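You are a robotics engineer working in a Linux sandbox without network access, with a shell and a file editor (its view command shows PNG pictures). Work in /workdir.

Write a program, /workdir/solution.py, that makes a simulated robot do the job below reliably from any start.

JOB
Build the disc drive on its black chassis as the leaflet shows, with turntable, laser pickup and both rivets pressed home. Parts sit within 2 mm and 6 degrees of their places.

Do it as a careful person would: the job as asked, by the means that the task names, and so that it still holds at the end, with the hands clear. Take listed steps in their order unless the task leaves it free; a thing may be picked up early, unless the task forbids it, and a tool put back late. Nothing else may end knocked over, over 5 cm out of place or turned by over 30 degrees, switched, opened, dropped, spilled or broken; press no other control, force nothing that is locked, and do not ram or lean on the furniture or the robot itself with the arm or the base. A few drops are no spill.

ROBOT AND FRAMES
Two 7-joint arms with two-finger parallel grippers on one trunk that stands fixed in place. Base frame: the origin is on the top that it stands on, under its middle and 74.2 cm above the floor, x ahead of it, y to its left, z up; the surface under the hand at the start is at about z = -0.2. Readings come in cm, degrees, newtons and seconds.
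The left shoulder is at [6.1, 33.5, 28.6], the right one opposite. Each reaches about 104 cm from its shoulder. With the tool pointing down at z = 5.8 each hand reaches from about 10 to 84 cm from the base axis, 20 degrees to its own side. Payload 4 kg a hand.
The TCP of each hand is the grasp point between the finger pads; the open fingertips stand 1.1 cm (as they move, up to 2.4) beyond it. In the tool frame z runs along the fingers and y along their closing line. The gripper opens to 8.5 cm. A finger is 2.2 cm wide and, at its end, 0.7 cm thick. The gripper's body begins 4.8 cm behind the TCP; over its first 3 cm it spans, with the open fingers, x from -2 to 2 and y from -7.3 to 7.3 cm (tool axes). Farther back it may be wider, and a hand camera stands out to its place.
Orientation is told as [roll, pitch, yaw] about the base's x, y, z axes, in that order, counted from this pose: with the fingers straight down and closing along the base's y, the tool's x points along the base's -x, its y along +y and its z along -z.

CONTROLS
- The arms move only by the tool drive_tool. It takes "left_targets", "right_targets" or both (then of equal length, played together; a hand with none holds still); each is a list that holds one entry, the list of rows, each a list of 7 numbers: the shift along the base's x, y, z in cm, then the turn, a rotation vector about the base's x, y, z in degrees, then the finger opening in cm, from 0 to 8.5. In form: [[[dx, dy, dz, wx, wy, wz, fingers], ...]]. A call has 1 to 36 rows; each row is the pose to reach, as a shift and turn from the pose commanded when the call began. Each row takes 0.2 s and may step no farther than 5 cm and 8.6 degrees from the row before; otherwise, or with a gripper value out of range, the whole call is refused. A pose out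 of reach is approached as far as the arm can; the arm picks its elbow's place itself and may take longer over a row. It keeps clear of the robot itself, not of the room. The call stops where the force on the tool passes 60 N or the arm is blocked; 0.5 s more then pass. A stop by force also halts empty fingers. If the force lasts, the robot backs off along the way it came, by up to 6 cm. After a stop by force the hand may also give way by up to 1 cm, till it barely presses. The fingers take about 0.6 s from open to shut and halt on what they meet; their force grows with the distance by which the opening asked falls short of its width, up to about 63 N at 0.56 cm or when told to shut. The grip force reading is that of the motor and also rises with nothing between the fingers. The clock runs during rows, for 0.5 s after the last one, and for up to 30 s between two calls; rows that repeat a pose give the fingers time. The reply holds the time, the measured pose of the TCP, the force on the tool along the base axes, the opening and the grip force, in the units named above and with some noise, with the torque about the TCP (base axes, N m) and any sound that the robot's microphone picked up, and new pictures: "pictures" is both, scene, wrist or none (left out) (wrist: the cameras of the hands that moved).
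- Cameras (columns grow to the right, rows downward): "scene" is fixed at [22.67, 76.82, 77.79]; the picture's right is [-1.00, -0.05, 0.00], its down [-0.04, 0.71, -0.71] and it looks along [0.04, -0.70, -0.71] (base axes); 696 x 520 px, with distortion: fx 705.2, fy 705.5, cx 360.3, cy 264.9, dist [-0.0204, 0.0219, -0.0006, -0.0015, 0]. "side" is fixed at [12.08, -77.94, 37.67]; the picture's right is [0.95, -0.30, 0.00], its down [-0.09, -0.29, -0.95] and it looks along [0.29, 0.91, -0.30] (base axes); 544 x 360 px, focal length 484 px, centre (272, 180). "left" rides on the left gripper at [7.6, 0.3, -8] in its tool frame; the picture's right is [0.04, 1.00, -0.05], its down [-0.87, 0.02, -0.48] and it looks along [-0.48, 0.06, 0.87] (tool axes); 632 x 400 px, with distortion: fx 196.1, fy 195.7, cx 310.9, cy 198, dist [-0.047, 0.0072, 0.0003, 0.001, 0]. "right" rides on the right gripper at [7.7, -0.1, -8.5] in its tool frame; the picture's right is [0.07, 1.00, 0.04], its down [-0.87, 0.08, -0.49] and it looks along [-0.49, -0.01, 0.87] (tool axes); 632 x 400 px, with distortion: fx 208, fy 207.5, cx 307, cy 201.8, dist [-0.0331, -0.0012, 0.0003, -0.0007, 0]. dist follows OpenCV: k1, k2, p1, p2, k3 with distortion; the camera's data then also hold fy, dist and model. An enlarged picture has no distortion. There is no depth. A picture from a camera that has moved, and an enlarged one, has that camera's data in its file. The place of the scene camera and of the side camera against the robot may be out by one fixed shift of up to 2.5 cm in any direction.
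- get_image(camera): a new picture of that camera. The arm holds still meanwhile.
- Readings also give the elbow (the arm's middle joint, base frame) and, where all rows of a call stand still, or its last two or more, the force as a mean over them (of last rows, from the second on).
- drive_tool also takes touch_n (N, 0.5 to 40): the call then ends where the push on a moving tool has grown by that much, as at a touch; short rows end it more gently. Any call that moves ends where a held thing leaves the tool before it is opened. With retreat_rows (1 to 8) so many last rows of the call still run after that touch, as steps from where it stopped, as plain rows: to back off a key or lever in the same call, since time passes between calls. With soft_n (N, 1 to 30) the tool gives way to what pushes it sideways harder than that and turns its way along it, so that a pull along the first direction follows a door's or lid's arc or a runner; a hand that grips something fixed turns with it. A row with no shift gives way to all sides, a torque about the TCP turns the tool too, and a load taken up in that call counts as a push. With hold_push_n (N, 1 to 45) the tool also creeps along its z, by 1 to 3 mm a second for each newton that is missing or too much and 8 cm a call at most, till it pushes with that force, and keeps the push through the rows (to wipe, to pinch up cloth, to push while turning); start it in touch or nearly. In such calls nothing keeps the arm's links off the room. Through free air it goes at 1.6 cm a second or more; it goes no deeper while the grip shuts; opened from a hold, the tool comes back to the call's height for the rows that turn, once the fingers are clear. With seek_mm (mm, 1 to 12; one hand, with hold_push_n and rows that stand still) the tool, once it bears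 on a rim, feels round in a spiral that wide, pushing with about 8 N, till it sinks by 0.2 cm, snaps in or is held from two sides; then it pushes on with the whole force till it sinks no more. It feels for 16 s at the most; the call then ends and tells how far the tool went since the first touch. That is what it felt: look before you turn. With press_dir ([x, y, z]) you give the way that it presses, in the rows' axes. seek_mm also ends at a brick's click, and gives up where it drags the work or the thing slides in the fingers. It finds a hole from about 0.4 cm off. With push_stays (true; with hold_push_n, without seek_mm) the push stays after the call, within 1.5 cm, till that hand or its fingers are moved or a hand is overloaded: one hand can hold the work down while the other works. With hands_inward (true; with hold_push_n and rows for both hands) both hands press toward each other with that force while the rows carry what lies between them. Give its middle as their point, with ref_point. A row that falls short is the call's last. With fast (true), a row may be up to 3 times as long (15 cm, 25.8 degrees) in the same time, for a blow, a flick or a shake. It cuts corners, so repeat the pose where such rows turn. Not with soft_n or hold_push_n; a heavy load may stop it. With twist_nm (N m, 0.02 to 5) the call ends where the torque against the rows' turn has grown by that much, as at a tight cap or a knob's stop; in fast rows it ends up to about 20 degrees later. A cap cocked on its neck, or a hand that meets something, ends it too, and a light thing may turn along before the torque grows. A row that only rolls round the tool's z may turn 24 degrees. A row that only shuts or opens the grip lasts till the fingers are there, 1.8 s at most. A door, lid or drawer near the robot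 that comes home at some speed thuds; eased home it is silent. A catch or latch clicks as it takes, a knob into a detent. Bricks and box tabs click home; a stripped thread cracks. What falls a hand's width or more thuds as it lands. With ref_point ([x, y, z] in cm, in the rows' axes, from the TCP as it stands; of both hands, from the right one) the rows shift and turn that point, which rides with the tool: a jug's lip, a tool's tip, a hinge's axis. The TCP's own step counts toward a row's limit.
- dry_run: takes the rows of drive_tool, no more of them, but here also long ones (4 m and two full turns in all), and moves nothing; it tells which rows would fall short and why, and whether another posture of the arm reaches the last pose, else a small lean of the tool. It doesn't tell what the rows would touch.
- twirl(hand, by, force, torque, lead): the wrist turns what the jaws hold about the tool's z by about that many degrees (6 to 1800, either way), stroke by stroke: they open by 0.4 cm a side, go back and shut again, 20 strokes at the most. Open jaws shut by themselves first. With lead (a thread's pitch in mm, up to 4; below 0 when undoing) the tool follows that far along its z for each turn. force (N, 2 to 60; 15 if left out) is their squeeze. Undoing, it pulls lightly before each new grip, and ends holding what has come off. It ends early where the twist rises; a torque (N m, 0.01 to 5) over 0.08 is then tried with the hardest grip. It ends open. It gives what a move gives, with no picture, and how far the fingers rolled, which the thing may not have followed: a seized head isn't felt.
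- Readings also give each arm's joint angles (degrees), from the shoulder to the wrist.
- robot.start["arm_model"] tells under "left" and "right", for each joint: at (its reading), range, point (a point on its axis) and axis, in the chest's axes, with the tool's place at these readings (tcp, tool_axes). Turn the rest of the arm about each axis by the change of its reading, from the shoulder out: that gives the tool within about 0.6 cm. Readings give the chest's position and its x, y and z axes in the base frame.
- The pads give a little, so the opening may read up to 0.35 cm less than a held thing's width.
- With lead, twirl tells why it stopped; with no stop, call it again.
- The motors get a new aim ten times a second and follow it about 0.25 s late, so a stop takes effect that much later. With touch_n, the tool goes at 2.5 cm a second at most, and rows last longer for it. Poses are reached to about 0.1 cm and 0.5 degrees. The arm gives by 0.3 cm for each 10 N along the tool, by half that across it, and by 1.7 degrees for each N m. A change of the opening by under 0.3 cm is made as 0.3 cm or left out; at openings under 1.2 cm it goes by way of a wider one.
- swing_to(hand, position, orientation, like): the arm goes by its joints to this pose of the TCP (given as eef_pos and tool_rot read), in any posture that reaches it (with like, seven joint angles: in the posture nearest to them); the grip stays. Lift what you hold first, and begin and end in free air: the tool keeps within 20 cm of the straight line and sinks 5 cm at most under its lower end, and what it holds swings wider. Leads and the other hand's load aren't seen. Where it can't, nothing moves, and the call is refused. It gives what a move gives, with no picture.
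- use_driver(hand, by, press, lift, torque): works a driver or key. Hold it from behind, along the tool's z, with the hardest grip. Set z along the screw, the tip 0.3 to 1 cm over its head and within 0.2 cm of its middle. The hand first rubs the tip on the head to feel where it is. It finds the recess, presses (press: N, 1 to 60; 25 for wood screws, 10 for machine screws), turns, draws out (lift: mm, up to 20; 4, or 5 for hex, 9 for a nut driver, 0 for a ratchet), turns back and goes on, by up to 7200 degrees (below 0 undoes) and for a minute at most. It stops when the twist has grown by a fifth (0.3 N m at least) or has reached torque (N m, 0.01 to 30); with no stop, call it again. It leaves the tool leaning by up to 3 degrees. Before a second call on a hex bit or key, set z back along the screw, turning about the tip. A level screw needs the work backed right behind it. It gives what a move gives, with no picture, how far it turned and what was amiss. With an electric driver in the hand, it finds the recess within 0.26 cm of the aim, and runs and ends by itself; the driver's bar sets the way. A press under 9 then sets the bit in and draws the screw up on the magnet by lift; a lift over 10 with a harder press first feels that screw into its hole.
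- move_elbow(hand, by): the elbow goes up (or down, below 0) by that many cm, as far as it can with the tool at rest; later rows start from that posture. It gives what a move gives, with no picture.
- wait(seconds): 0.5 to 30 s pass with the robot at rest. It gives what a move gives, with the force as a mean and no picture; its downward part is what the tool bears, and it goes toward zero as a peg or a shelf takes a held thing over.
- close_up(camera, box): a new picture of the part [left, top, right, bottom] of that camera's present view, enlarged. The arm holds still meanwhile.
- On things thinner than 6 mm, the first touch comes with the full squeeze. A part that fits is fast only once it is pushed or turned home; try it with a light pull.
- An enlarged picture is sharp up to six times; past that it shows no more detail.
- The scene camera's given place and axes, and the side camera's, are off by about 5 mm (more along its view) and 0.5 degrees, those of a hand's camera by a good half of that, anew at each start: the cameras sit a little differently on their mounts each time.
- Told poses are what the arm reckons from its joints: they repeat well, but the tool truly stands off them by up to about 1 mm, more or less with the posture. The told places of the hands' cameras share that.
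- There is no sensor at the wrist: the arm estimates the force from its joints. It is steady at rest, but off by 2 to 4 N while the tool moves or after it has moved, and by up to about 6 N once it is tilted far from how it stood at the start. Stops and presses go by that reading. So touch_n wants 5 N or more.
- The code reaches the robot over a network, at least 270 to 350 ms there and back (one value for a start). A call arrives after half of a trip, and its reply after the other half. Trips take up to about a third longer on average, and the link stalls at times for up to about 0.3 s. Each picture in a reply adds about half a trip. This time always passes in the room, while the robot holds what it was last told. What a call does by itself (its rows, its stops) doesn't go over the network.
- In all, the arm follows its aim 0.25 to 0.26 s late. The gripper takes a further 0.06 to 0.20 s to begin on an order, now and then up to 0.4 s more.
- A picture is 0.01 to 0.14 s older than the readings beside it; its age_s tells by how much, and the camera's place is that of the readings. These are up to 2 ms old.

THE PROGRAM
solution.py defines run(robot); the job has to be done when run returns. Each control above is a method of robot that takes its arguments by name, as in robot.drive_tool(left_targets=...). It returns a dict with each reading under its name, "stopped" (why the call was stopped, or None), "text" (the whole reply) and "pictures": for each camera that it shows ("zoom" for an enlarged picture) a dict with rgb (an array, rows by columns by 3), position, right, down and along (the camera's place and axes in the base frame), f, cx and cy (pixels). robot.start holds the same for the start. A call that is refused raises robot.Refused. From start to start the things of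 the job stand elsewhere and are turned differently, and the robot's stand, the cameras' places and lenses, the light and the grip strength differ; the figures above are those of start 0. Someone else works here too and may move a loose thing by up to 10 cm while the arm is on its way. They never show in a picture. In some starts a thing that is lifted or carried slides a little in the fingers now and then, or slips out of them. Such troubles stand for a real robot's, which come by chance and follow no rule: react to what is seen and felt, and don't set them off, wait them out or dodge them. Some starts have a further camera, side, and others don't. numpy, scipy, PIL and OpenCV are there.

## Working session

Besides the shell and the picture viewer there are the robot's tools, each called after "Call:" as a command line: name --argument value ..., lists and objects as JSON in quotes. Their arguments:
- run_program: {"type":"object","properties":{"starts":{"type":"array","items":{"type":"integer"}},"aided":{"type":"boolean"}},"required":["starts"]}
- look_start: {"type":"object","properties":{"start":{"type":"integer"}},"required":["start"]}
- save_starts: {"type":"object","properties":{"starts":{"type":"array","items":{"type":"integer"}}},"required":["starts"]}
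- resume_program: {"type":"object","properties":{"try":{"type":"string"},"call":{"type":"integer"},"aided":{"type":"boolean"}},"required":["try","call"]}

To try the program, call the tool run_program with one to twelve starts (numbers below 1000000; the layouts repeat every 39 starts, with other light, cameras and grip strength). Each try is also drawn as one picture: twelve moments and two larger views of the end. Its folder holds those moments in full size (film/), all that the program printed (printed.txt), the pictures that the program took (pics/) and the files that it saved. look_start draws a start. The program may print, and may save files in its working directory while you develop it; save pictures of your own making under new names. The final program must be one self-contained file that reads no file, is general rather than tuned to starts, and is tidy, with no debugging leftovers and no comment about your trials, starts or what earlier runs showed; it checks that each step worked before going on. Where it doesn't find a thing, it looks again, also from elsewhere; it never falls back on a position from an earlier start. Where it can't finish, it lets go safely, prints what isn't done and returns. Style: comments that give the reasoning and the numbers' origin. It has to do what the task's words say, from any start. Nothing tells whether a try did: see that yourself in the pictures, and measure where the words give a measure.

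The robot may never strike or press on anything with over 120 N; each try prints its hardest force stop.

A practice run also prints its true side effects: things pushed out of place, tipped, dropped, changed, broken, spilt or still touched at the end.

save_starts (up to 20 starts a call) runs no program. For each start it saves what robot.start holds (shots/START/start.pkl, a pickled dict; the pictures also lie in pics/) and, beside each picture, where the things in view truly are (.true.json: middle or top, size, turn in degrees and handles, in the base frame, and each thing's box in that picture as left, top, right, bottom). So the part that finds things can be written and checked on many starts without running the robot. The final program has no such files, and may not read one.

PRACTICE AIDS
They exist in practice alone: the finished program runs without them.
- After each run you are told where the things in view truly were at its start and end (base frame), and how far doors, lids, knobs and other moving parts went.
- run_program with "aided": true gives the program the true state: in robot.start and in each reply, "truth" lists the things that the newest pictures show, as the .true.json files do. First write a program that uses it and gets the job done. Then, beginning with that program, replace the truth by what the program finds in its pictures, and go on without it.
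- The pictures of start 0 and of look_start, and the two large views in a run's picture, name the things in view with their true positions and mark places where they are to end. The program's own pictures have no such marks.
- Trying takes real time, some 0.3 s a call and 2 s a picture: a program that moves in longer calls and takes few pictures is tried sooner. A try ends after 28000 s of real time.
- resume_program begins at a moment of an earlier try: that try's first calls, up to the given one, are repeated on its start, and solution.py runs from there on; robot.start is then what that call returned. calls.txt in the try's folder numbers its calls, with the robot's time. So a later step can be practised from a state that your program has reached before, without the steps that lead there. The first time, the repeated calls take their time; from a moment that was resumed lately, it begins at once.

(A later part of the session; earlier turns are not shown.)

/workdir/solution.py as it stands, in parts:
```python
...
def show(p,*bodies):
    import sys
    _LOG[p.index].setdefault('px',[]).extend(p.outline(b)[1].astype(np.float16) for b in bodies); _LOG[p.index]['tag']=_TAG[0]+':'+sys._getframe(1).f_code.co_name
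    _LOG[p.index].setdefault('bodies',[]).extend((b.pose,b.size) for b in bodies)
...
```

```bash
cd /workdir && cp -r dev/src dev/src_038 && cat > dev/final.sh <<'EOF'
#!/bin/sh
cd /workdir && cat dev/src/*.py | grep -v -E '^\s*\[?(dbg|show)\(' > solution.py && python3 -c "import ast;ast.parse(open('solution.py').read())" && grep -n "dbg\|show(" solution.py; wc solution.py; python3 -m pyflakes solution.py 2>&1 | head
EOF
chmod +x dev/final.sh && dev/final.sh; sed -n 1,430p solution.py
```

```text
  2067  13648 107689 solution.py
python3.13: No module named pyflakes
"""Builds the disc drive on its chassis.

Every thing is known as a small solid model. Its pose is measured by fitting the model's edges to
enlarged pictures from the hand cameras, and the same models keep the hands clear of the room.
Lengths are in cm, angles in degrees, forces in N. Poses are 4 x 4 matrices in the base frame.
"""
import collections
import colorsys
import functools
import itertools

import cv2
import numpy as np
from scipy.optimize import least_squares
from scipy.spatial.transform import Rotation

X, Y, Z = np.eye(3)


# ------------------------------------------------------------------------------------------------
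# Poses
# ------------------------------------------------------------------------------------------------

def unit(v):
    return v / np.maximum(np.linalg.norm(v, axis=-1, keepdims=True), 1e-12)


def norm(v):
    return np.sqrt(np.einsum('...i,...i', v, v))


def shift(v):
    T = np.eye(4)
    T[:3, 3] = v
    return T


def turn(v):
    """The turn by a rotation vector in degrees."""
    T = np.eye(4)
    T[:3, :3] = cv2.Rodrigues(np.radians(np.asarray(v, float)))[0]
    return T


def turn_of(T):
    return Rotation.from_matrix(T[..., :3, :3]).as_rotvec(degrees=True)


def moved(T, by=(0, 0, 0), turned=(0, 0, 0)):
    """T shifted, and turned about its own origin, along the base axes."""
    out = turn(turned) @ T
    out[:3, 3] = T[:3, 3] + by
    return out


def change(A, B):
    """The shift and turn that take pose A to pose B, as six numbers."""
    return np.r_[B[:3, 3] - A[:3, 3], turn_of(B @ inv(A))]


def inv(T):
    return np.linalg.inv(T)


def apply(T, points):
    return np.asarray(points, float) @ T[:3, :3].T + T[:3, 3]


def angle(a, b):
    return np.degrees(np.arccos(np.clip((unit(a) * unit(b)).sum(-1), -1, 1)))


def wrap(degrees):
    return (degrees + 180) % 360 - 180


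def heading(v):
    return np.degrees(np.arctan2(v[..., 1], v[..., 0]))


def swing(a, b):
    """The shortest turn that takes direction a to direction b, as a rotation vector."""
    return unit(np.cross(a, b)) * angle(a, b)[..., None]


def circle(n):
    a = 2 * np.pi * np.arange(n) / n
    return np.c_[np.cos(a), np.sin(a)]


# ------------------------------------------------------------------------------------------------
# Solid models
# ------------------------------------------------------------------------------------------------

class Shape:
    """A rigid thing made of upright boxes and turned pieces, with points along its edges."""

    def __init__(self, spacing, toothed=False, twofold=False):
        self.spacing = spacing
        self.toothed = toothed
        self.twofold = twofold              # looks the same after half a turn (a round shape: end over end)
        self.boxes = np.zeros((0, 6))       # lower corner, upper corner
        self.cones = np.zeros((0, 6))       # x, y, lower radius, upper radius, lower z, upper z
        self.points = np.zeros((0, 3))
        self.tangents = np.zeros((0, 3))

    def line(self, a, b):
        points, tangents = self._along(np.array(a, float), np.array(b, float))
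        self.points, self.tangents = np.r_[self.points, points], np.r_[self.tangents, tangents]
        return self

    def _along(self, a, b):
        """Long edges get fewer points to the cm, lest they outvote the small features that pin a pose down."""
        n = max(1, int(min(norm(b - a), np.sqrt(2 * norm(b - a))) / self.spacing))
        return a + np.outer((np.arange(n) + 0.5) / n, b - a), np.tile(unit(b - a), (n, 1))

    def ring(self, r, z, at=(0, 0)):
        a = np.linspace(0, 2 * np.pi, max(12, int(2 * np.pi * r / self.spacing)), endpoint=False)
        self.points = np.r_[self.points, np.c_[at[0] + r * np.cos(a), at[1] + r * np.sin(a), z + 0 * a]]
        self.tangents = np.r_[self.tangents, np.c_[-np.sin(a), np.cos(a), 0 * a]]
        return self

    def rectangle(self, xs, ys, z):
        for x in xs:
            self.line((x, ys[0], z), (x, ys[1], z))
        for y in ys:
            self.line((xs[0], y, z), (xs[1], y, z))
        return self

    def box(self, xs, ys, zs, edges=True):
        self.boxes = np.r_[self.boxes, [[min(xs), min(ys), min(zs), max(xs), max(ys), max(zs)]]]
        if edges:
            for z in zs:
                self.rectangle(xs, ys, z)
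            for x, y in itertools.product(xs, ys):
                self.line((x, y, zs[0]), (x, y, zs[1]))
        return self

    def turned(self, profile, at=(0, 0)):
        """A round piece, from its outline as (radius, z) pairs from the bottom up."""
        for (r0, z0), (r1, z1) in zip(profile, profile[1:]):
            if z1 > z0:
                self.cones = np.r_[self.cones, [[*at, r0, r1, z0, z1]]]
        for r, z in profile:
            self.ring(r, z, at)
        return self

    def joined(self, other, at):
        both = Shape(self.spacing)
        both.boxes = np.r_[self.boxes, other.boxes + (*at, *at)]
        both.cones = np.r_[self.cones, other.cones + (at[0], at[1], 0, 0, at[2], at[2])]
        both.points, both.tangents = np.r_[self.points, other.points + at], np.r_[self.tangents, other.tangents]
        return both

    def edges(self, eye):
        """Points and tangents of all edges, with the flanks of the round pieces as seen from eye."""
        points, tangents = [self.points], [self.tangents]
        for x, y, r0, r1, z0, z1 in self.cones:
            far = np.hypot(eye[0] - x, eye[1] - y)
            cosine = (r0 + (r1 - r0) * (eye[2] - z0) / (z1 - z0)) / max(far, 1e-6)
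            if abs(cosine) < 1 and z1 - z0 > 0.15:
                for a in np.arctan2(eye[1] - y, eye[0] - x) + np.array([-1, 1]) * np.arccos(cosine):
                    out = np.array([np.cos(a), np.sin(a), 0])
                    p, t = self._along((x, y, z0) + r0 * out, (x, y, z1) + r1 * out)
                    points.append(p)
                    tangents.append(t)
        return np.concatenate(points), np.concatenate(tangents)

    def hides(self, points, eye, grow=-0.02):
        """Which points the solid hides from eye. It is shrunk a little, so that its own edges show."""
        p = points[:, None]
        d = eye - p
        d = np.where(abs(d) < 1e-9, 1e-9, d)
        a, b = (self.boxes[:, :3] - grow - p) / d, (self.boxes[:, 3:] + grow - p) / d
        enter, leave = np.minimum(a, b).max(2), np.maximum(a, b).min(2)
        hidden = (np.maximum(enter, 0) < np.minimum(leave, 1)).any(1)

        c = self.cones
        off = p[..., :2] - c[:, :2]
        dd, od = (d[..., :2] ** 2).sum(2), (off * d[..., :2]).sum(2)
        root = np.sqrt(np.maximum(od ** 2 - dd * ((off ** 2).sum(2) - (c[:, 2:4].min(1) + grow) ** 2), 0))
        a, b = (c[:, 4] - grow - p[..., 2]) / d[..., 2], (c[:, 5] + grow - p[..., 2]) / d[..., 2]
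        enter = np.maximum((-od - root) / dd, np.minimum(a, b))
        leave = np.minimum((-od + root) / dd, np.maximum(a, b))
        return hidden | (np.maximum(enter, 0) < np.minimum(leave, 1)).any(1)

    def distance(self, points):
        """The signed distance of points from the solid."""
        p, b, c = points.T.copy()[:, None], self.boxes.T[..., None], self.cones.T[..., None]
        best = np.full(len(points), np.inf)
        for out in (np.maximum(b[:3] - p, p - b[3:]),
                    np.array([np.hypot(*(p[:2] - c[:2])) - c[2:4].max(0), np.maximum(c[4] - p[2], p[2] - c[5])])):
            each = np.sqrt((np.maximum(out, 0) ** 2).sum(0)) + np.minimum(out.max(0), 0)
            best = np.minimum(best, each.min(0, initial=np.inf))
        return best

    @property
    def round(self):
        return not len(self.boxes)

    def pieces(self):
        """The corners of each convex piece."""
        return ([np.array(list(itertools.product(*zip(box[:3], box[3:])))) for box in self.boxes]
                + [np.c_[(x, y) + np.r_[r0 * circle(32), r1 * circle(32)], np.repeat((z0, z1), 32)]
                   for x, y, r0, r1, z0, z1 in self.cones])

    def bounds(self):
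        corners = np.concatenate(self.pieces)
        return corners.min(0), corners.max(0)

    def radius(self):
        return float(norm(self.points - np.mean(self.bounds, 0)).max() + self.spacing)


class Body:
    """A shape at a pose and a size."""

    def __init__(self, shape, pose, size=1.0):
        self.shape, self.pose, self.size = shape, pose, size

    def at(self, pose):
        return Body(self.shape, pose, self.size)

    def scaled(self, factor, eye):
        """A larger or smaller body that looks just the same from eye."""
        return Body(self.shape, moved(self.pose, (factor - 1) * (self.pose[:3, 3] - eye)), self.size * factor)

    def levelled(self):
        """The body turned about its middle till its axis points straight up or down."""
        upright = turn(swing(self.axis, np.copysign(1, self.axis[2]) * Z))
        return self.at(shift(self.middle) @ upright @ shift(-self.middle) @ self.pose)

    def world(self, points):
        return apply(self.pose, np.asarray(points, float) * self.size)

    def local(self, points):
        return (points - self.pose[:3, 3]) @ self.pose[:3, :3] / self.size

    def middle(self):
        return self.world(np.mean(self.shape.bounds, 0))

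    @property
    def radius(self):
        return self.size * self.shape.radius

    @property
    def axis(self):
        return self.pose[:3, 2]

    @property
    def lowest(self):
        return self.world(self.shape.points)[:, 2].min()

    def hides(self, points, eye, grow=-0.02):
        return self.shape.hides(self.local(points), self.local(eye), grow)

    def distance(self, points, far=np.inf):
        """Signed distances; points more than far outside the bounds get a quick lower limit."""
        p = self.local(points)
        low, high = self.shape.bounds
        out = functools.reduce(np.maximum, np.maximum(low - p, p - high).T) * self.size
        near = out < far
        if near.any():
            out[near] = self.shape.distance(p[near]) * self.size
        return out


# ------------------------------------------------------------------------------------------------
# The kit. Its lengths are read off enlarged pictures and scaled to a chassis 22.4 long; all pieces
# share one size factor, which is measured anew. In the chassis's frame x runs to the right as the
# leaflet draws it, y away from the reader, and z up from the board.
# ------------------------------------------------------------------------------------------------

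FLOOR, BOSS, TOWER = 1.2, 2.05, 5.4     # heights of the chassis's floor, pulley boss and towers
GEAR_PINS = (-6.2, -3.4, 2.7), (-7.4, -0.33, 3.3), (-6.2, 2.3, 3.85)
DAMPER_PINS = [(x, y, 3.45) for x in (-1.8, 7.4) for y in (2.0, -2.0)]
RIVET_HOLES = (0, 5.2), (0, -5.2)
BOARD_THICK, PLATE = 0.9, 0.4           # thickness of the board and of the bridge


def chassis_shape():
    shape = Shape(0.1).box((-11.2, 11.2), (-7.3, 7.3), (0, 0.8))
    shape.box((-10.5, 10.5), (-6.5, 6.5), (0, FLOOR), edges=False)
    for wall, z in (0, 0.8), (0, 1.82), (0.24, 1.82), (0.24, FLOOR):
        shape.rectangle((wall - 10.5, 10.5 - wall), (wall - 6.5, 6.5 - wall), z)
    for side in (-1, 1):
        shape.box((side * 10.26, side * 10.5), (-6.5, 6.5), (0, 1.82), edges=False)
        shape.box((-10.5, 10.5), (side * 6.26, side * 6.5), (0, 1.82), edges=False)
        shape.box((-1.8, 1.8), (side * 4.4, side * 6), (FLOOR, TOWER)).ring(0.32, TOWER, (0, side * 5.2))
        shape.turned([(0.2, TOWER), (0.2, 5.8), (0.12, 6)], (side * 1.2, side * 5.2))
    for x, y, top in (*GEAR_PINS, *DAMPER_PINS):
        shape.turned([(0.25, FLOOR), (0.25, top - 0.25), (0.165, top)], (x, y))
    shape.turned([(0.6, FLOOR), (0.6, BOSS)], GEAR_PINS[2][:2])
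    return shape.turned([(1.2, FLOOR), (1.2, 2.48), (1.1, 2.58)], (-4, 4.8))


def frame_shape():
    shape = Shape(0.1).box((-5.54, 5.54), (-2.68, 2.68), (0, 0.27)).box((0.4, 2.8), (-1.48, 1.48), (0.5, 0.98))
    shape.turned([(1.18, 0.27), (1.18, 1.07), (0.19, 1.07), (0.19, 1.65), (0.12, 1.8)], (-2.8, 0))
    for side in (-1, 1):
        shape.box((-3.56, 3.56), (side * 2.68, side * 2.81), (0, 1.23))
        shape.ring(0.295, 0.27, (4.6, side * 2)).ring(0.295, 0.27, (-4.6, side * 2))
        shape.turned([(0.2, 0.98), (0.2, 1.45), (0.13, 1.6)], (2, side * 0.8))
    for x in (-0.85, 3.93):
        shape.box((x - 0.15, x + 0.15), (-1.37, 1.37), (0.27, 0.93))
    return shape


def bridge_shape():
    shape = Shape(0.1, twofold=True).box((-2.2, 2.2), (-6.2, 6.2), (0, PLATE)).ring(1.38, PLATE)
    for side in (-1, 1):
        shape.box((side * 2.02, side * 2.2), (-3.98, 3.98), (PLATE, 1.06))
        shape.ring(0.335, PLATE, (0, side * 5.2)).ring(0.22, PLATE, (side * 1.2, side * 5.2))
    return shape


def damper_shape():
    half = [(0.745, 0), (0.8, 0.055), (0.8, 0.445), (0.73, 0.515), (0.6, 0.515)]
    return bored(Shape(0.09, twofold=True).turned(half + [(r, 1.41 - z) for r, z in half[::-1]]))


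def pickup_shape():
    shape = Shape(0.08).box((-1.2, 1.2), (-1.5, 1.5), (0, 1.2)).box((0.2, 1.12), (-1.33, 1.33), (1.2, 1.28))
    shape.ring(0.3, 0, (0.4, 0.8)).ring(0.3, 0, (0.4, -0.8))
    return shape.turned([(0.53, 1.2), (0.53, 1.35), (0.3, 1.35), (0.21, 1.42)], (-0.5, 0))


def wheel_shape(lower, disc, hub, toothed=False):
    """Up to three cylinders on one another, each as (radius, top). Teeth count to half their depth."""
    profile = [(lower[0], 0), lower] if lower[1] else []
    profile += [(disc[0], lower[1]), disc, (hub[0], disc[1]), (hub[0], hub[1] - 0.06), (hub[0] - 0.06, hub[1])]
    return Shape(0.09, toothed).turned(profile)


def bored(shape):
    return shape.ring(0.28, 0).ring(0.28, shape.cones[-1, 5])


CHASSIS = chassis_shape()
BOARD = Shape(0.5).box((-29, 29), (-15.8, 13.8), (-BOARD_THICK, 0))
BLOCK = Shape(0.5).box((-11.55, -2.5), (-14.25, -11.4), (0, 1.7))      # the wooden one that is fixed to the board
# The leaflet, from the middle of its lower edge, with the dark plan view that is printed on it.
LEAFLET = Shape(0.2).box((-21, 21), (0, 30.2), (-0.05, 0)).rectangle((7.7, 18), (1, 7.8), 0)
LEAFLET_LEAN = 60
LEAFLET_BULK = Shape(5).box((-22, 22), (-0.5, 31.5), (-20, 0.5))     # with its prop and a margin
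LEAFLET_STRIP = Shape(5).box((-40, 40), (-0.5, 35), (-20, 0.5))      # wherever behind the board it stands
# What lies round the work place isn't looked at, so the hands keep high over it, and short of the wall.
OUTSKIRTS = (Shape(9).box((-120, -46), (-40, 40), (0, 18)).box((46, 120), (-40, 40), (0, 18))
             .box((-46, 46), (24, 40), (0, 18)).box((-46, 46), (33, 40), (0, 120)))
BRIDGE, DAMPER = bridge_shape(), damper_shape()
RIVET = Shape(0.08).turned([(0.2, 0), (0.3, 0.13), (0.3, 1.3), (0.65, 1.3), (0.65, 2.19), (0.55, 2.3)])
RIVET_HOLE = Shape(0.04).turned([(0.335, 1.29), (0.335, 1.3)])      # its mouth, in the frame of a seated rivet
TURNTABLE = Shape(0.08).turned([(1.4, 0), (1.4, 0.91), (0.72, 0.91), (0.58, 1.32)])

# Hue, how far it may stray, and the range of saturation. They are wide, since glare pales a colour.
COLOURS = {'red': (355, 35, 0.2, 1), 'orange': (26, 22, 0.45, 1), 'yellow': (52, 20, 0.2, 1),
           'green': (135, 28, 0.18, 1), 'blue': (220, 22, 0.38, 1), 'white': (0, 180, 0, 0.25),
           'grey': (0, 180, 0, 0.5)}


class Hold:
    """A place for the fingers. Its frame has the closing line as y; the pads touch along its z."""

    def __init__(self, width, low, high, at=(0, 0), turned=(0, 0, 0), cost=0.0):
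        self.width, self.length, self.cost = width, high - low, cost
        self.frame = shift((*at, (low + high) / 2)) @ turn(turned)


class Part:
    """seat is where its underside ends up; entry is how far above that it first meets its pin or hole.
    face is the height at which it can be pressed down and the gap to leave between the fingertips
    for that. mark is a colour and where it shows, for a part that is otherwise grey."""

    def __init__(self, name, shape, colour, seat, entry, holds, face=None, push_fit=False, mark=None):
        self.name, self.shape, self.colour, self.seat, self.entry = name, shape, colour, seat, entry
        self.holds, self.face, self.push_fit, self.mark = holds, face, push_fit, mark
        self.soft = shape is DAMPER

    def like(self, other):
        return self.shape is other.shape and self.colour == other.colour


def damper(name, colour, pin):
    return Part(name, DAMPER, colour, (*pin[:2], FLOOR), pin[2] - FLOOR,
                [Hold(1.6, 0, 1.4), Hold(1.4, 0.1, 1.3, turned=90 * X, cost=1)], face=(1.4, 0.9))     # astride the pin


def rivet(name, hole):
    return Part(name, RIVET, 'white', (*hole, TOWER + PLATE - 1.3), 1.3,
                [Hold(1.3, 1.3, 2.2), Hold(2.3, 0.9, 1.4, turned=90 * X, cost=1), Hold(0.6, 0.15, 1.2, cost=8)],
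                face=(2.3, 0), push_fit=True)


def wheel(name, colour, pin, foot, lower, disc, hub, toothed=False):
    return Part(name, bored(wheel_shape(lower, disc, hub, toothed)), colour, (*pin[:2], foot), pin[2] - foot,
                [Hold(2 * hub[0], disc[1], hub[1]), Hold(2 * disc[0] - 0.15 * toothed, lower[1], disc[1], cost=3)],
                face=(hub[1], 0))


# The leaflet's steps 2 to 9. The frame lies on the 1.4 high dampers, and carries the next two parts.
DECK = FLOOR + 1.4
PARTS = [
    wheel('large gear', 'white', GEAR_PINS[0], FLOOR, (0, 0), (2.4, 0.78), (0.8, 1.9), toothed=True),
    wheel('double gear', 'yellow', GEAR_PINS[1], FLOOR, (0.88, 0.85), (2.1, 1.4), (0.7, 2.4), toothed=True),
    wheel('belt pulley', 'red', GEAR_PINS[2], BOSS, (0.78, 0.71), (1.9, 1.17), (0.7, 2.22)),
    damper('rear blue damper', 'blue', DAMPER_PINS[0]),
    damper('front blue damper', 'blue', DAMPER_PINS[1]),
    damper('rear orange damper', 'orange', DAMPER_PINS[2]),
    damper('front orange damper', 'orange', DAMPER_PINS[3]),
    Part('motor frame', frame_shape(), 'grey', (2.8, 0, DECK), DAMPER_PINS[0][2] - DECK,
         [Hold(5.7, 0, 1.2, (x, 0), cost=abs(x) / 2) for x in (0.7, 2.5, -2.5)], face=(1.23, 4.8)),    # on its rails
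    Part('turntable', TURNTABLE, 'grey', (0, 0, DECK + 1.05), 0.75,
         [Hold(2.8, 0, 0.9), Hold(1.3, 0.15, 1.15, turned=90 * X, cost=3)],
         face=(1.3, 0), push_fit=True, mark=('yellow', (0, 0, 1.3))),
    Part('laser pickup', pickup_shape(), 'grey', (4.4, 0, DECK + 1.0), 0.6,
         [Hold(3.0, 0, 1.2), Hold(2.4, 0, 1.2, turned=90 * Z)],
         face=(1.2, 1.5), push_fit=True, mark=('green', (0.7, 0, 1.28))),     # astride the lens
    Part('clamp bridge', BRIDGE, 'grey', (0, 0, TOWER), 0.6,
         [Hold(4.4, 0, 1.1, (0, y), 90 * Z, cost=abs(y) / 2) for y in (0, 2.5, -2.5)], face=(PLATE, 5)),
    Part('disc clamper', wheel_shape((1.25, 0.63), (1.66, 0.96), (0.77, 2.0)), 'green', (0, 0, TOWER + PLATE - 0.63), 0.63,
         [Hold(1.6, 0.97, 2.0), Hold(3.4, 0.55, 1.05, cost=3)], face=(2.0, 0)),
    rivet('rear rivet', RIVET_HOLES[0]),
    rivet('front rivet', RIVET_HOLES[1])]


# ------------------------------------------------------------------------------------------------
```

```bash
cd /workdir && sed -n 430,990p solution.py
```

```text
# ------------------------------------------------------------------------------------------------
# Pictures, and fitting models to them
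# ------------------------------------------------------------------------------------------------

FINE = 30       # pixels to the cm beyond which faint edges drown in the grain
COARSE = 7.5    # pixels to the cm at which a gear's teeth, 0.27 apart, merge into a round edge


class Picture:
    """A picture without distortion, with the camera's pose and the things that may block its view."""

    def __init__(self, rgb, camera, f, centre, blockers=(), valid=1):
        self.rgb, self.camera, self.f, self.centre = rgb, camera, f, np.array(centre, float)
        self.blockers = list(blockers)
        self.valid = np.pad(np.ones(np.subtract(rgb.shape[:2], 4), np.uint8), 2) * valid

    @property
    def eye(self):
        return self.camera[:3, 3]

    def project(self, points):
        p = (points - self.eye) @ self.camera[:3, :3]
        return self.f * p[..., :2] / np.maximum(p[..., 2:], 0.1) + self.centre

    def rays(self, pixels):
        p = (np.asarray(pixels, float) - self.centre) / self.f
        return p @ self.camera[:3, :2].T + self.camera[:3, 2]

    def on_plane(self, pixels, point, normal=Z):
        rays = self.rays(pixels)
        return self.eye + rays * np.asarray((point - self.eye) @ normal / (rays @ normal))[..., None]

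    def pixels_per_cm(self, point):
        return self.f / max((point - self.eye) @ self.camera[:3, 2], 1.0)

    def contains(self, pixels):
        column, row = np.clip(np.rint(pixels).astype(int), 0, np.array(self.valid.shape[::-1]) - 1).T
        return self.valid[row, column] > 0

    def colour(self, pixels):
        """The median colour of these pixels."""
        column, row = np.clip(np.rint(pixels).astype(int), 0, np.array(self.valid.shape[::-1]) - 1).T
        return np.median(self.rgb[row, column], 0)

    def facing(self, point, radius, per_cm, normal=None):
        """The surroundings of a point at per_cm pixels to the cm, as if the camera had been turned to
        look squarely at a plane with this normal, or else straight at the point."""
        normal = unit(self.eye - point) if normal is None else normal
        camera = moved(self.camera, turned=swing(self.camera[:3, 2], -normal))
        p, half = apply(inv(camera), point), int(radius * per_cm)
        f, centre = per_cm * p[2], half - per_cm * p[:2]
        warp = lens_matrix(f, centre) @ (inv(camera) @ self.camera)[:3, :3] @ inv(lens_matrix(self.f, self.centre))
        # Warping at a multiple of the size and averaging down keeps fine patterns from turning into noise.
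        k = int(np.ceil(self.pixels_per_cm(point) / per_cm - 0.2)) or 1
        size = np.array([2 * half + 1] * 2)
        rgb = cv2.warpPerspective(self.rgb, lens_matrix(k, [(k - 1) / 2] * 2) @ warp, k * size,
                                  flags=cv2.INTER_CUBIC, borderMode=cv2.BORDER_REPLICATE)
        valid = cv2.warpPerspective(self.valid, warp, size, flags=cv2.INTER_NEAREST)
        return Picture(cv2.resize(rgb, size, interpolation=cv2.INTER_AREA), camera, f, centre, self.blockers, valid)

    def tensor(self):
        """For each pixel the squared colour gradient, and its direction as a doubled angle.

        The doubled angle makes dark-to-light and light-to-dark edges alike: with glare a grey part
        can be either against its ground. The unit is the weakest gradient that counts as an edge.
        """
        image = cv2.GaussianBlur(16 * np.sqrt(self.rgb.astype(np.float32) + 10), (0, 0), 0.8)
        gx = cv2.Scharr(image, cv2.CV_32F, 1, 0, scale=1 / 32)
        gy = cv2.Scharr(image, cv2.CV_32F, 0, 1, scale=1 / 32)
        xx, yy, xy = (np.einsum('ijk,ijk->ij', a, b) * self.valid for a, b in ((gx, gx), (gy, gy), (gx, gy)))
        grain = np.percentile((xx + yy)[self.valid > 0][::7], 30) if self.valid.any() else 0
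        return np.dstack([xx + yy, xx - yy, 2 * xy]) / np.float32(2.0 + 5 * min(grain, 4.0))

    def overlap(self, a, b):
        """Whether the balls round two bodies overlap in the picture."""
        sights = a.middle - self.eye, b.middle - self.eye
        return norm(unit(sights[0]) - unit(sights[1])) < a.radius / norm(sights[0]) + b.radius / norm(sights[1])

    def inset(self, body, pixels):
        """How many pixels deep these pixels lie inside the body's silhouette, drawn 160 steps wide."""
        pieces = [self.project(body.world(corners)) for corners in body.shape.pieces]
        low = np.concatenate(pieces).min(0)
        k = 160 / (np.concatenate(pieces) - low).max()
        mask = np.zeros((166, 166), np.uint8)
        for corners in pieces:
            cv2.fillConvexPoly(mask, cv2.convexHull(np.rint((corners - low) * k + 3).astype(np.int32)), 1)
        column, row = np.clip(np.rint((pixels - low) * k + 3), 0, 165).astype(int).T
        return (cv2.distanceTransform(mask, cv2.DIST_L2, 3)[row, column] - 2.5) / k

    def outline(self, body):
        """The body's edges as this picture should show them: points, their pixels and normals, and
        which of them lie on the silhouette. Edges too close together to be told apart count once."""
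        eye = body.local(self.eye)
        points, tangents = body.shape.edges(eye)
        per_cm = self.pixels_per_cm(body.middle)
        if body.shape.toothed and per_cm > 1.3 * COARSE:    # only the hub has smooth edges
            hub = norm(points[:, :2]) < body.shape.cones[-1, 2] + 0.01
            points, tangents = points[hub], tangents[hub]
        world = body.world(points)
        pixels = self.project(world)
        inset = self.inset(body, pixels)
        keep = np.flatnonzero(self.contains(pixels) & ((inset <= 0) | (inset > 2)))
        keep = keep[~body.shape.hides(points[keep], eye)]
        for other in self.blockers:
            if self.overlap(body, other):
                keep = keep[~other.hides(world[keep], self.eye, grow=-0.08)]
        keep = keep[np.argsort(inset[keep])]
        cells = pixels[keep] // max(body.shape.spacing * per_cm, 1.5)
        keep = keep[np.unique(cells @ (1, 9999), return_index=True)[1]]
        along = unit(self.project(world[keep] + 0.01 * tangents[keep] @ body.pose[:3, :3].T) - pixels[keep])
        return world[keep], pixels[keep], np.c_[-along[:, 1], along[:, 0]], inset[keep] <= 0

    def edges_across(self, pixels, normals, reach):
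        """Edges met along each normal: their offsets in pixels and their strengths from 0 to 1."""
        steps = np.arange(-reach - 1, reach + 2, dtype=np.float32)
        where = (pixels[:, None] + steps[:, None] * normals[:, None]).astype(np.float32)
        t = cv2.remap(self.tensor, where, None, cv2.INTER_CUBIC)
        cos2, sin2 = doubled(normals).T
        aligned = t[..., 1] * cos2[:, None] + t[..., 2] * sin2[:, None]
        slope = np.sqrt(np.maximum(t[..., 0] + aligned, 0))
        a, b, c = slope[:, :-2], slope[:, 1:-1], slope[:, 2:]
        strength = np.clip(aligned / (abs(t[..., 0]) + 1), 0, 1)[:, 1:-1] ** 2 * ((b > a) & (b >= c))
        return steps[1:-1] + np.clip((c - a) / (2 * np.maximum(2 * b - a - c, 1e-6)), -0.5, 0.5), strength


def lens_matrix(f, centre):
    return np.array([[f, 0, centre[0]], [0, f, centre[1]], [0, 0, 1.0]])


def doubled(normals):
    return np.c_[normals[:, 0] ** 2 - normals[:, 1] ** 2, 2 * normals[:, 0] * normals[:, 1]]


def stakes(outer):
    """What an edge point loses if it isn't seen; it wins 1 if it is. Inner edges often don't show."""
    return np.where(outer, 1.2, 0.3)


def slide(picture, body, reach, normal=Z):
    """Slides a body by up to reach in a plane, to where its edges score best: (score, body)."""
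    _, pixels, normals, outer = picture.outline(body)
    if len(pixels) < 12:
        return -np.inf, body
    r = int(reach * picture.pixels_per_cm(body.middle)) + 1
    pixels = np.rint(pixels).astype(int)
    low, high = pixels.min(0), pixels.max(0) + 1
    template = np.zeros((*(high - low)[::-1], 2), np.float32)
    template[pixels[:, 1] - low[1], pixels[:, 0] - low[0]] = doubled(normals) * (1 + stakes(outer))[:, None]
    t = cv2.copyMakeBorder(picture.tensor, r, r, r, r, cv2.BORDER_CONSTANT)[low[1]:high[1] + 2 * r, low[0]:high[0] + 2 * r]
    _, best, _, where = cv2.minMaxLoc(cv2.matchTemplate(t[..., 1:] / (t[..., :1] + 4), template, cv2.TM_CCORR))
    middle = body.middle
    to = picture.on_plane(picture.project(middle) + where - r, middle, normal)
    # A rough pose misses many edges by a pixel or two, so it stakes only half.
    return best - stakes(outer).sum() / 2, body.at(moved(body.pose, to - middle))


class Fit:
    """A body laid over pictures. match is the share of its edges that they show, rim the share of its
    silhouette; score also grows with how much of the pictures it explains."""

    def __init__(self, body, shown=np.zeros(0), outer=np.zeros(0, bool)):
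        self.body = body
        self.match = shown.sum() / max(len(shown), 1)
        self.rim = shown[outer].sum() / max(outer.sum(), 1)
        self.score = (shown - (1 - shown) * stakes(outer)).sum()


def fit(pictures, body, freedom, reach=0.25, expected=None, axes=np.eye(3)):
    """Refines a body's pose till its edges lie on those of the pictures.

    freedom gives the standard deviations of the shift and turn from the expected pose, along axes.
    Each edge point looks for its edge within a distance that shrinks from reach to about a pixel.
    """
    expected = body.pose if expected is None else expected
    root = np.kron(np.eye(2), axes) / np.asarray(freedom, float)
    prior = root @ root.T
    if body.shape.toothed:
        pictures = pictures + [picture.facing(body.middle, body.radius + 2, COARSE) for picture in pictures]
    for reaches in ((reach, 0.7 * reach, 0.5 * reach), (0.35 * reach, 0.25 * reach, 0.18 * reach), (0.12 * reach, 0, 0)):
        views, outers = [], []
        for picture in pictures:
            world, pixels, normals, outer = picture.outline(body)
            if len(world) < 12:
                continue
            outers.append(outer)
            per_cm = picture.pixels_per_cm(body.middle)
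            # How far each edge point moves along its normal, in pixels, per cm and per degree.
            depth = (world - picture.eye) @ picture.camera[:3, 2]
            lean = ((pixels - picture.centre) * normals).sum(1)
            slope = np.c_[picture.f * normals, -lean] @ picture.camera[:3, :3].T / depth[:, None]
            jacobian = np.c_[slope, np.radians(np.cross(world - body.pose[:3, 3], slope))]
            views.append((per_cm, jacobian, *picture.edges_across(pixels, normals, int(2 * reaches[0] * per_cm) + 3)))
        if not views:
            return Fit(body)
        step, drift = np.zeros(6), change(expected, body.pose)
        for r in reaches:
            information, pull, shown = np.zeros((6, 6)), np.zeros(6), []
            for per_cm, jacobian, offsets, strength in views:
                width = max(r * per_cm, 0.015 * per_cm, 1.0)
                weights = strength * np.exp(-0.5 * ((offsets - (jacobian @ step)[:, None]) / width) ** 2)
                best = (np.arange(len(weights)), weights.argmax(1))
                shown.append(weights[best])
                # Neighbouring points share their errors, so a picture counts as 40 readings at most.
                w = weights[best] * min(1.0, 40 / len(weights)) / (0.5 * width) ** 2
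                information += (jacobian.T * w) @ jacobian
                pull += (jacobian.T * w) @ offsets[best]
            step = np.linalg.solve(information + prior, pull - prior @ drift)
        body = body.at(moved(body.pose, step[:3], step[3:]))
    return Fit(body, np.concatenate(shown), np.concatenate(outers))


def passes_for(rgb, colour):
    hue, saturation, _ = colorsys.rgb_to_hsv(*rgb)
    middle, stray, palest, deepest = COLOURS[colour]
    return abs(wrap(360 * hue - middle)) <= stray and palest <= saturation <= deepest


def spots(picture, radius):
    """Patches of about this radius (in pixels) that differ from what lies round them.

    The contrast is the second weakest of twelve directions, so edges and cables don't count, while
    a rivet's head does in spite of its shank.
    """
    image = cv2.GaussianBlur(np.sqrt(picture.rgb.astype(np.float32) + 10), (0, 0), radius / 3)
    steps = np.array([image - cv2.warpAffine(image, np.c_[np.eye(2), way], image.shape[1::-1],
                                             borderMode=cv2.BORDER_REPLICATE) for way in 1.7 * radius * circle(12)])
    contrast = np.sort((steps * unit(steps.mean(0))).sum(3), 0)[1]
    peaks = (contrast > 1.0) & (contrast == cv2.dilate(contrast, np.ones((2 * int(radius) + 1,) * 2, np.uint8)))
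    return list(np.argwhere(peaks)[:, ::-1])


def attitudes(shape, any_way):
    """Turns that cover the ways a shape may lie, closely enough for fit() to take over.
    Unless any_way is set, a flat part is taken to lie face up, or tilted over an edge at most."""
    if shape.round:
        rings = [(0, 1), (25, 6), (55, 10), (90, 18), (120, 12), (155, 6), (180, 1)]
        rings = rings[:4 if shape.twofold else 7 if any_way or shape is RIVET else 2]
        return [turn(360 * i / n * Z) @ turn(tilt * Y) for tilt, n in rings for i in range(n)]
    small = shape.radius < 3
    faces = [0 * X, 180 * X] + [90 * X, -90 * X, 90 * Y, -90 * Y] * small
    return [turn(yaw * Z) @ turn(face) for face in faces[:None if any_way else 1]
            for yaw in range(0, 180 if shape.twofold else 360, 15 if small else 5)]


def best_of(fits):
    return max(fits, key=lambda found: found.score)


def refit(picture, expected, freedom, rises, axes=np.eye(3)):
    """The best Fit of a body near its expected pose, looked for at each of these heights above it."""
    rough = [fit([picture], expected.at(moved(expected.pose, rise * Z)), freedom, reach, expected.pose, axes).body
             for rise in rises for reach in (0.2, 0.45)]
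    return best_of(fit([picture], body, freedom, 0.12, expected.pose, axes) for body in rough)


def home_in(pictures, body, freedom):
    return fit(pictures, fit(pictures, body, freedom, 0.4).body, freedom, 0.2)


def triangulate(first, second, body, freedom):
    """The Fit to two pictures of a body whose distance the first left in doubt. Told poses are out by
    up to 0.1 cm, so the second camera is shifted till the two lines of sight meet."""
    sight = unit(body.middle - first.eye)
    seen = best_of(home_in([second], body.at(moved(body.pose, farther * sight)), freedom) for farther in (0, -0.9, 0.9)).body
    other = unit(seen.middle - second.eye)
    across = unit(np.cross(sight, other))
    farther, nearer, gap = np.linalg.lstsq(np.c_[sight, other, across], seen.middle - body.middle, rcond=0.02)[0]
    second.camera = moved(second.camera, -np.clip(gap, -0.25, 0.25) * across)
    return best_of(fit([first, second], guess.at(moved(guess.pose, body.middle + farther * sight - guess.middle)), freedom, 0.2)
< truncated lines 271-280 >
...e)
        middle = picture.on_plane(picture.project(foot), foot + (body.middle[2] - body.lowest) * Z)
        tries.append(slide(view, body.at(moved(attitude, middle - body.middle)), reach))
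    tries.sort(key=lambda entry: -entry[0])
    freedom = (1, 1, 0.35, 15, 15, 15) if span < 4 else (1, 1, 0.3, 3, 3, 5)
    best = best_of(fit([picture], body, freedom, 0.3) for _, body in tries[:6 if any_way else 3])
    return fit([picture], best.body, freedom, 0.15)


def locate(picture, guess, reach, per_cm, normal=Z):
    """Fits a body whose turn is about known, but whose place may be off by reach in any direction."""
    view = picture.facing(guess.middle, guess.radius + reach, per_cm, normal)
    sight = unit(picture.eye - guess.middle)
    tries = sorted((slide(view, guess.at(moved(guess.pose, nearer * sight)), reach, normal)
                    for nearer in np.linspace(-reach, reach, 9)), key=lambda entry: -entry[0])
    best = best_of(fit([picture], body, (1, 1, 1, 0.3, 0.3, 1), 2.2 / per_cm) for _, body in tries[:2])
    return fit([picture], best.body, (1, 1, 1, 1, 1, 1), 1.1 / per_cm)


# ------------------------------------------------------------------------------------------------
# The hand and the arm
# ------------------------------------------------------------------------------------------------

DOWN = np.diag([-1.0, 1, -1, 1])                # the tool's axes at zero roll, pitch and yaw
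UPPER_ARM, FOREARM, WRIST = 42.08, 31.44, 30.95  # between the joints of arm_model, and on to the TCP
PAD_WIDTH, PAD_THICK, WIDEST = 2.2, 0.72, 8.5
HIGH = 36.0     # a TCP height at which the fingers pass over the leaflet, the tallest thing about
SIGHT = unit(np.array([0, -0.27, 1]))           # where in a camera's view things are best looked at
# The pale sides of the shut pads, in the tool frame. They show how the camera really sits on the hand.
PLATES = Shape(0.06).box((1.09, 1.1), (0.09, 0.565), (-1.21, 2.22)).box((1.09, 1.1), (-0.565, -0.09), (-1.21, 2.22))


class Trouble(Exception):
    """A step didn't go as planned."""


def fingertip(opening):
    """How far the tips stand beyond the TCP: they swing on 5.7 cm links, from 2.4 shut to 1.1 open."""
    return 2.4 + 5.7 * (np.sqrt(1 - (opening / 11.4 - 0.103) ** 2) - 1)


def hand_shape(opening):
    """The hand as far as it blocks its own camera's view, drawn a little large."""
    shape, gap, tip = Shape(1), opening / 2, fingertip(opening)
    for side in (-1, 1):
        for half, ys, zs in ((1.22, (-0.12, 0.7), (tip - 3.8, tip + 0.05)), (0.9, (0, 1.5), (tip - 4, tip - 0.7)),
                             (1.5, (0, 3.3), (-9, tip - 3.6)), (2.1, (-1.0, 1.5), (-8, tip - 3.75))):
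            shape.box((-half, half), side * (gap + np.array(ys)), zs)
    return shape.box((-2, 2), (-4, 4), (-12, -4.8))


def hand_balls(opening, camera):
    """The hand and wrist as balls (x, y, z, radius) in the tool frame, for keeping clear of things."""
    gap, tip = opening / 2, fingertip(opening)
    knuckle = np.array([5.5, -6.35]) + opening / WIDEST * np.array([0.7, -2.35])
    r = PAD_THICK / 2
    finger = [(x, gap + r, tip - z, r) for x in (-0.74, -0.25, 0.25, 0.74) for z in (r, 0.9, 1.5, 2.3, 3.2)]
    finger += [(x, gap, tip, 0) for x in (-1.1, 1.1)]
    finger += [(x, gap + PAD_THICK, tip - z, 0) for x in (-1.1, 1.1) for z in (0, 0.4, 0.8, 1.3)]
    finger += [(x, gap + 0.92, tip - z, 0.55) for x in (-0.3, 0.3) for z in (1.4, 2.1, 2.9)]
    finger += [(x, gap + 0.75, tip - 4.45, 0.7) for x in (-1.35, -0.45, 0.45, 1.35)]
    finger += [(x, gap / 2 + 1.05, tip / 2 - 6.1, 1.0) for x in (-1.1, 1.1)]
    finger += [(x, gap + 2.55, tip - 5.1, 0.8) for x in (-0.7, 0.7)]
    finger += [(0, gap + 1.6, tip - 4.2, 0.95), (0, *knuckle, 1.5),
               (0, *(knuckle + (gap + 2.55, tip - 5.1)) / 2, 1.5)]
    balls = [(x, side * y, z, r) for side in (-1, 1) for x, y, z, r in finger]
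    balls += [(x, y, z, 3.4) for x in (-1.5, 1.5) for y in (-1.5, 1.5) for z in (-9.7, -12.5)]
    balls += [(0, 0, -7.5, 2.7), (0, 0, -15.5, 5), (0, 0, -19, 5.2), (0, 0, -24, 5.8), (0, 0, -30, 7)]
    balls += [(*apply(camera, (0, 0, -1.2)), 3.3), (5, 0, -12, 2.5), *[(5.3, y, -17, 3) for y in (-3, 0, 3)]]
    return np.array(balls)


def skin(body):
    """Some points of a body, as balls without a radius."""
    return np.pad(body.world(body.shape.points[::8]), ((0, 0), (0, 1)))


class Arm:
    def __init__(self, robot, side):
        self.robot, self.side = robot, side
        start = robot.start
        model = start['arm_model'][side]
        self.shoulder = np.add(start['chest position'], (*model['point'][0][:2], model['point'][1][2]))
        out = turn(np.sign(self.shoulder[1]) * 45 * Z)     # parked, it points away from the work
        self.park = shift(self.shoulder * (1, 1, 0)) @ out @ shift((46, 0, HIGH)) @ turn(180 * Z) @ DOWN
        self.roll_sense = np.sign(model['axis'][6][2])    # how the last joint's reading follows the yaw
        self.snaps = 0              # how many push fits have been heard to go home
        self.note(start)
        self.command, self.readings = self.pose, 1
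        self.opening = WIDEST       # as asked for; width is as measured
        self.held = None            # the body in the fingers, in the tool frame
        self.lens = start['pictures'].get(side) or robot.get_image(camera=side)['pictures'][side]
        self.told_mount = inv(self.pose) @ camera_pose(self.lens)
        self.mount = self.told_mount
        self.gains = np.ones(3)     # the camera's white balance
        self.doubt = 0              # grows if its told poses disagree, or it falls short of its goals

    def note(self, reply):
        self.reply = reply
        self.snaps += 'snap' in str(reply.get('heard'))
        self.pose = shift(reply[self.side + '_eef_pos'])
        self.pose[:3, :3] = Rotation.from_euler('xyz', reply[self.side + '_tool_rot'], degrees=True).as_matrix()
        self.pose = self.pose @ DOWN
        self.width = reply[self.side + '_width']
        self.grip = reply[self.side + '_gripper_force']
        self.force = np.array(reply[self.side + '_force'])
        self.joints = np.array(reply[self.side + '_joint angles'])
        self.elbow = np.array(reply[self.side + '_elbow'])

    @property
    def holding(self):
        return self.grip > 0.8 and self.width > 0.3

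    @property
    def load(self):
        """The held body in the base frame."""
        return self.held.at(self.pose @ self.held.pose)

    def near(self, pose, cm, degrees):
        miss = change(self.pose, pose)
        return norm(miss[:3]) < cm and norm(miss[3:]) < degrees

    # Reach

    def wrist(self, poses):
        return poses[..., :3, 3] - WRIST * poses[..., :3, 2]

    def high_elbow(self, poses):
        """Where the elbow is for these tool poses when it stands as high as it can."""
        out = self.wrist(poses) - self.shoulder
        far, along = norm(out)[..., None], unit(out)
        ahead = (UPPER_ARM ** 2 - FOREARM ** 2 + far ** 2) / (2 * far)
        rise = np.sqrt(np.maximum(UPPER_ARM ** 2 - ahead ** 2, 0))
        return self.shoulder + ahead * along + rise * unit(Z - along * along[..., 2:])

    def slack(self, poses):
        """By how many degrees the joints stay inside their ranges at these poses, with a high elbow.

        The wrist is also kept from lying straight or bending backward, and the upper arm from standing
        upright: there the joints may flip over into a posture that has its stops in the way.
        """
        wrist, elbow, pointing = self.wrist(poses), self.high_elbow(poses), poses[..., :3, 2]
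        out, forearm = wrist - self.shoulder, unit(wrist - elbow)
        bend = np.degrees(np.arccos(np.clip((norm(out) ** 2 - UPPER_ARM ** 2 - FOREARM ** 2)
                                            / (2 * UPPER_ARM * FOREARM), -1, 1)))
        hinge = np.cross(forearm, pointing)
        pitch = angle(forearm, pointing)
        return np.min([145 - bend, (bend - 8) / 3, 117 - pitch, pitch - 16,
                       (120 - angle(hinge, np.cross(Z, out))) / 2,
                       (168 - angle(hinge, -poses[..., :3, 1])) / 2,
                       86 - angle(elbow - self.shoulder, out * (1, 1, 0)),
                       norm(out[..., :2]) - 15], axis=0)

    def coordinates(self, poses):
        """Tool poses as distance and bearing from the shoulder, height, lean and yaw. The yaw counts on
        from the middle of the last joint's range. So an even change from one such set to another goes
        round the arm's base, and never through that joint's stop."""
        R, out = poses @ DOWN, poses[..., :2, 3] - self.shoulder[:2]
        middle = heading(self.wrist(poses) - self.shoulder) + 180
        lean = swing(Z, R[..., :3, 2])
        yaw = np.degrees(np.arctan2(R[..., 1, 0] - R[..., 0, 1], R[..., 0, 0] + R[..., 1, 1]))
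        return np.stack([norm(out), heading(out), R[..., 2, 3], lean[..., 0], lean[..., 1], middle + wrap(yaw - middle)], -1)

    def pose_at(self, c):
        position = self.shoulder * (1, 1, 0) + apply(turn(c[1] * Z), (c[0], 0, c[2]))
        return shift(position) @ turn((c[3], c[4], 0)) @ turn(c[5] * Z) @ DOWN

    def effort(self, goal, start=None):
        """Roughly the seconds that a move takes; a degree of bearing is about a cm."""
        d = self.coordinates(goal) - self.coordinates(self.pose if start is None else start)
        return norm(d[..., :3]) / 25 + (norm(d[..., 3:5]) + abs(d[..., 5])) / 60

    def steps(self, corners, cm, degrees):
        """Poses from one set of coordinates to the next, no farther apart than cm and degrees."""
        poses = []
        for a, b in zip(corners, corners[1:]):
            d = b - a
            length = norm(d[:3] * (1, np.radians(max(a[0], b[0])), 1))
            n = int(max(length / cm, (norm(d[3:5]) + abs(d[5])) / degrees)) + 1
            poses += [self.pose_at(a + d * (i + 1) / n) for i in range(n)]
        return np.array(poses)

    # Controls

    def drive(self, poses, **options):
        """Runs through these poses; tells why it stopped early, if it did.

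        Rows count from the commanded pose, which isn't told. Each move ends some 0.05 cm off it, so it is
        followed by a running mean of the readings, and taken from them afresh after a stop.
        """
        for first in range(0, len(poses), 36):
            batch = poses[first:first + 36]
            rows = [[*map(float, change(self.command, pose)), float(self.opening)] for pose in batch]
            self.note(self.robot.drive_tool(**{self.side + '_targets': [rows]}, **options))
            sound = not self.reply['stopped'] and self.near(batch[-1], 0.3, 1.5)
            self.readings = min(self.readings + 1, 5) if sound else 1
            self.command = moved(batch[-1], *np.split(change(batch[-1], self.pose) / self.readings, 2))
            if self.reply['stopped']:
                return self.reply['stopped']
        return None

    def straight(self, pose, cm=4.0, **options):
        d = change(self.command, pose)
        n = int(max(norm(d[:3]) / cm, norm(d[3:]) / 8)) + 1
        return self.drive([moved(self.command, *np.split(d * (i + 1) / n, 2)) for i in range(n)], **options)

    def settle(self, pose, within):
        """Goes to a pose close by, and corrects till the readings show it no farther aside than this."""
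        for _ in range(5):
            self.straight(pose, 0.6)
            if norm(change(self.pose, pose)[:2]) < within:
                break

    def fingers(self, opening):
        self.opening = float(np.clip(opening, 0, WIDEST))
        self.note(self.robot.drive_tool(**{self.side + '_targets': [[[0, 0, 0, 0, 0, 0, self.opening]]]}))

    def raise_elbow(self, allowed=1.3):
        """The elbow drifts sideways as the tool turns, while slack() counts on a high one."""
        sag = self.high_elbow(self.pose)[2] - self.elbow[2]
        if sag > allowed:
            self.note(self.robot.move_elbow(hand=self.side, by=float(sag + 1)))

    def reach_out(self, radius, spin=0):
        """Takes the hand up high, to this distance from the shoulder's upright axis."""
        out = unit((self.pose[:3, 3] - self.shoulder)[:2])
        goal = np.r_[self.shoulder[:2] + radius * out, HIGH]
        self.straight(moved(self.pose, goal - self.pose[:3, 3], spin * Z))

    def unflip(self):
        """With its second joint below zero the shoulder is flipped, and soon meets a stop. It comes
        right if the elbow goes round by the side to behind the shoulder, and from there over the top."""
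        for _ in range(3):
            if self.joints[1] > 0:
                break
            if self.high_elbow(self.pose)[2] - self.elbow[2] < 3:
                self.note(self.robot.move_elbow(hand=self.side, by=-4.0))
            self.reach_out(22)
            self.raise_elbow(0.2)
            self.reach_out(44)

    def limber_up(self):
        """Gets from the start posture, whose last joint is near a stop, to the kind that slack() counts on."""
        self.straight(moved(self.pose, (HIGH - self.pose[2, 3]) * Z))
        self.reach_out(44, -0.5 * self.joints[6] * self.roll_sense)
        self.unflip()
        self.raise_elbow()

    def look(self, point, radius):
        """An enlarged picture that shows at least radius round a point."""
        told = self.pose @ self.told_mount
        zoom = close_up(self.robot, self.side, self.lens, told, point, radius)
        self.pose = camera_pose(zoom) @ inv(self.told_mount)    # told to more digits than tool_rot
        rgb = np.clip(zoom['rgb'] * self.gains, 0, 255).astype(np.uint8)
        k = min(1.0, FINE * apply(inv(told), point)[2] / zoom['f'])
        return Picture(cv2.resize(rgb, None, fx=k, fy=k, interpolation=cv2.INTER_AREA), self.pose @ self.mount, k * zoom['f'],
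                       (k * zoom['cx'] - 0.5, k * zoom['cy'] - 0.5), [Body(hand_shape(self.width), self.pose)])


def camera_pose(data):
    u, _, v = np.linalg.svd(np.c_[data['right'], data['down'], data['along']])
    T = shift(data['position'])
    T[:3, :3] = u @ v
    return T


def close_up(robot, name, lens, camera, point, radius):
    """Asks a camera for the part of its view round a point, enlarged six times at most."""
    p = apply(inv(camera), point)
    size = np.array(lens['rgb'].shape[1::-1])
    if p[2] < 0.4 * norm(p):
        raise Trouble('the %s camera faces away from what it should see' % name)
    xy = p[:2] / p[2]
    k1, k2 = lens['dist'][:2] if 'dist' in lens else (0, 0)
    middle = lens['f'] * xy * (1 + k1 * (xy @ xy) + k2 * (xy @ xy) ** 2) + (lens['cx'], lens['cy'])
    half = size / 2 * np.clip(2 * radius * lens['f'] / p[2] * np.hypot(1, xy[1]) / size[1], 1 / 6, 1)
    middle = np.clip(middle, half, size - half)
    box = [int(v) for v in np.rint(np.r_[middle - half, middle + half])]
    return robot.close_up(camera=name, box=box)['pictures']['zoom']


# ------------------------------------------------------------------------------------------------
```

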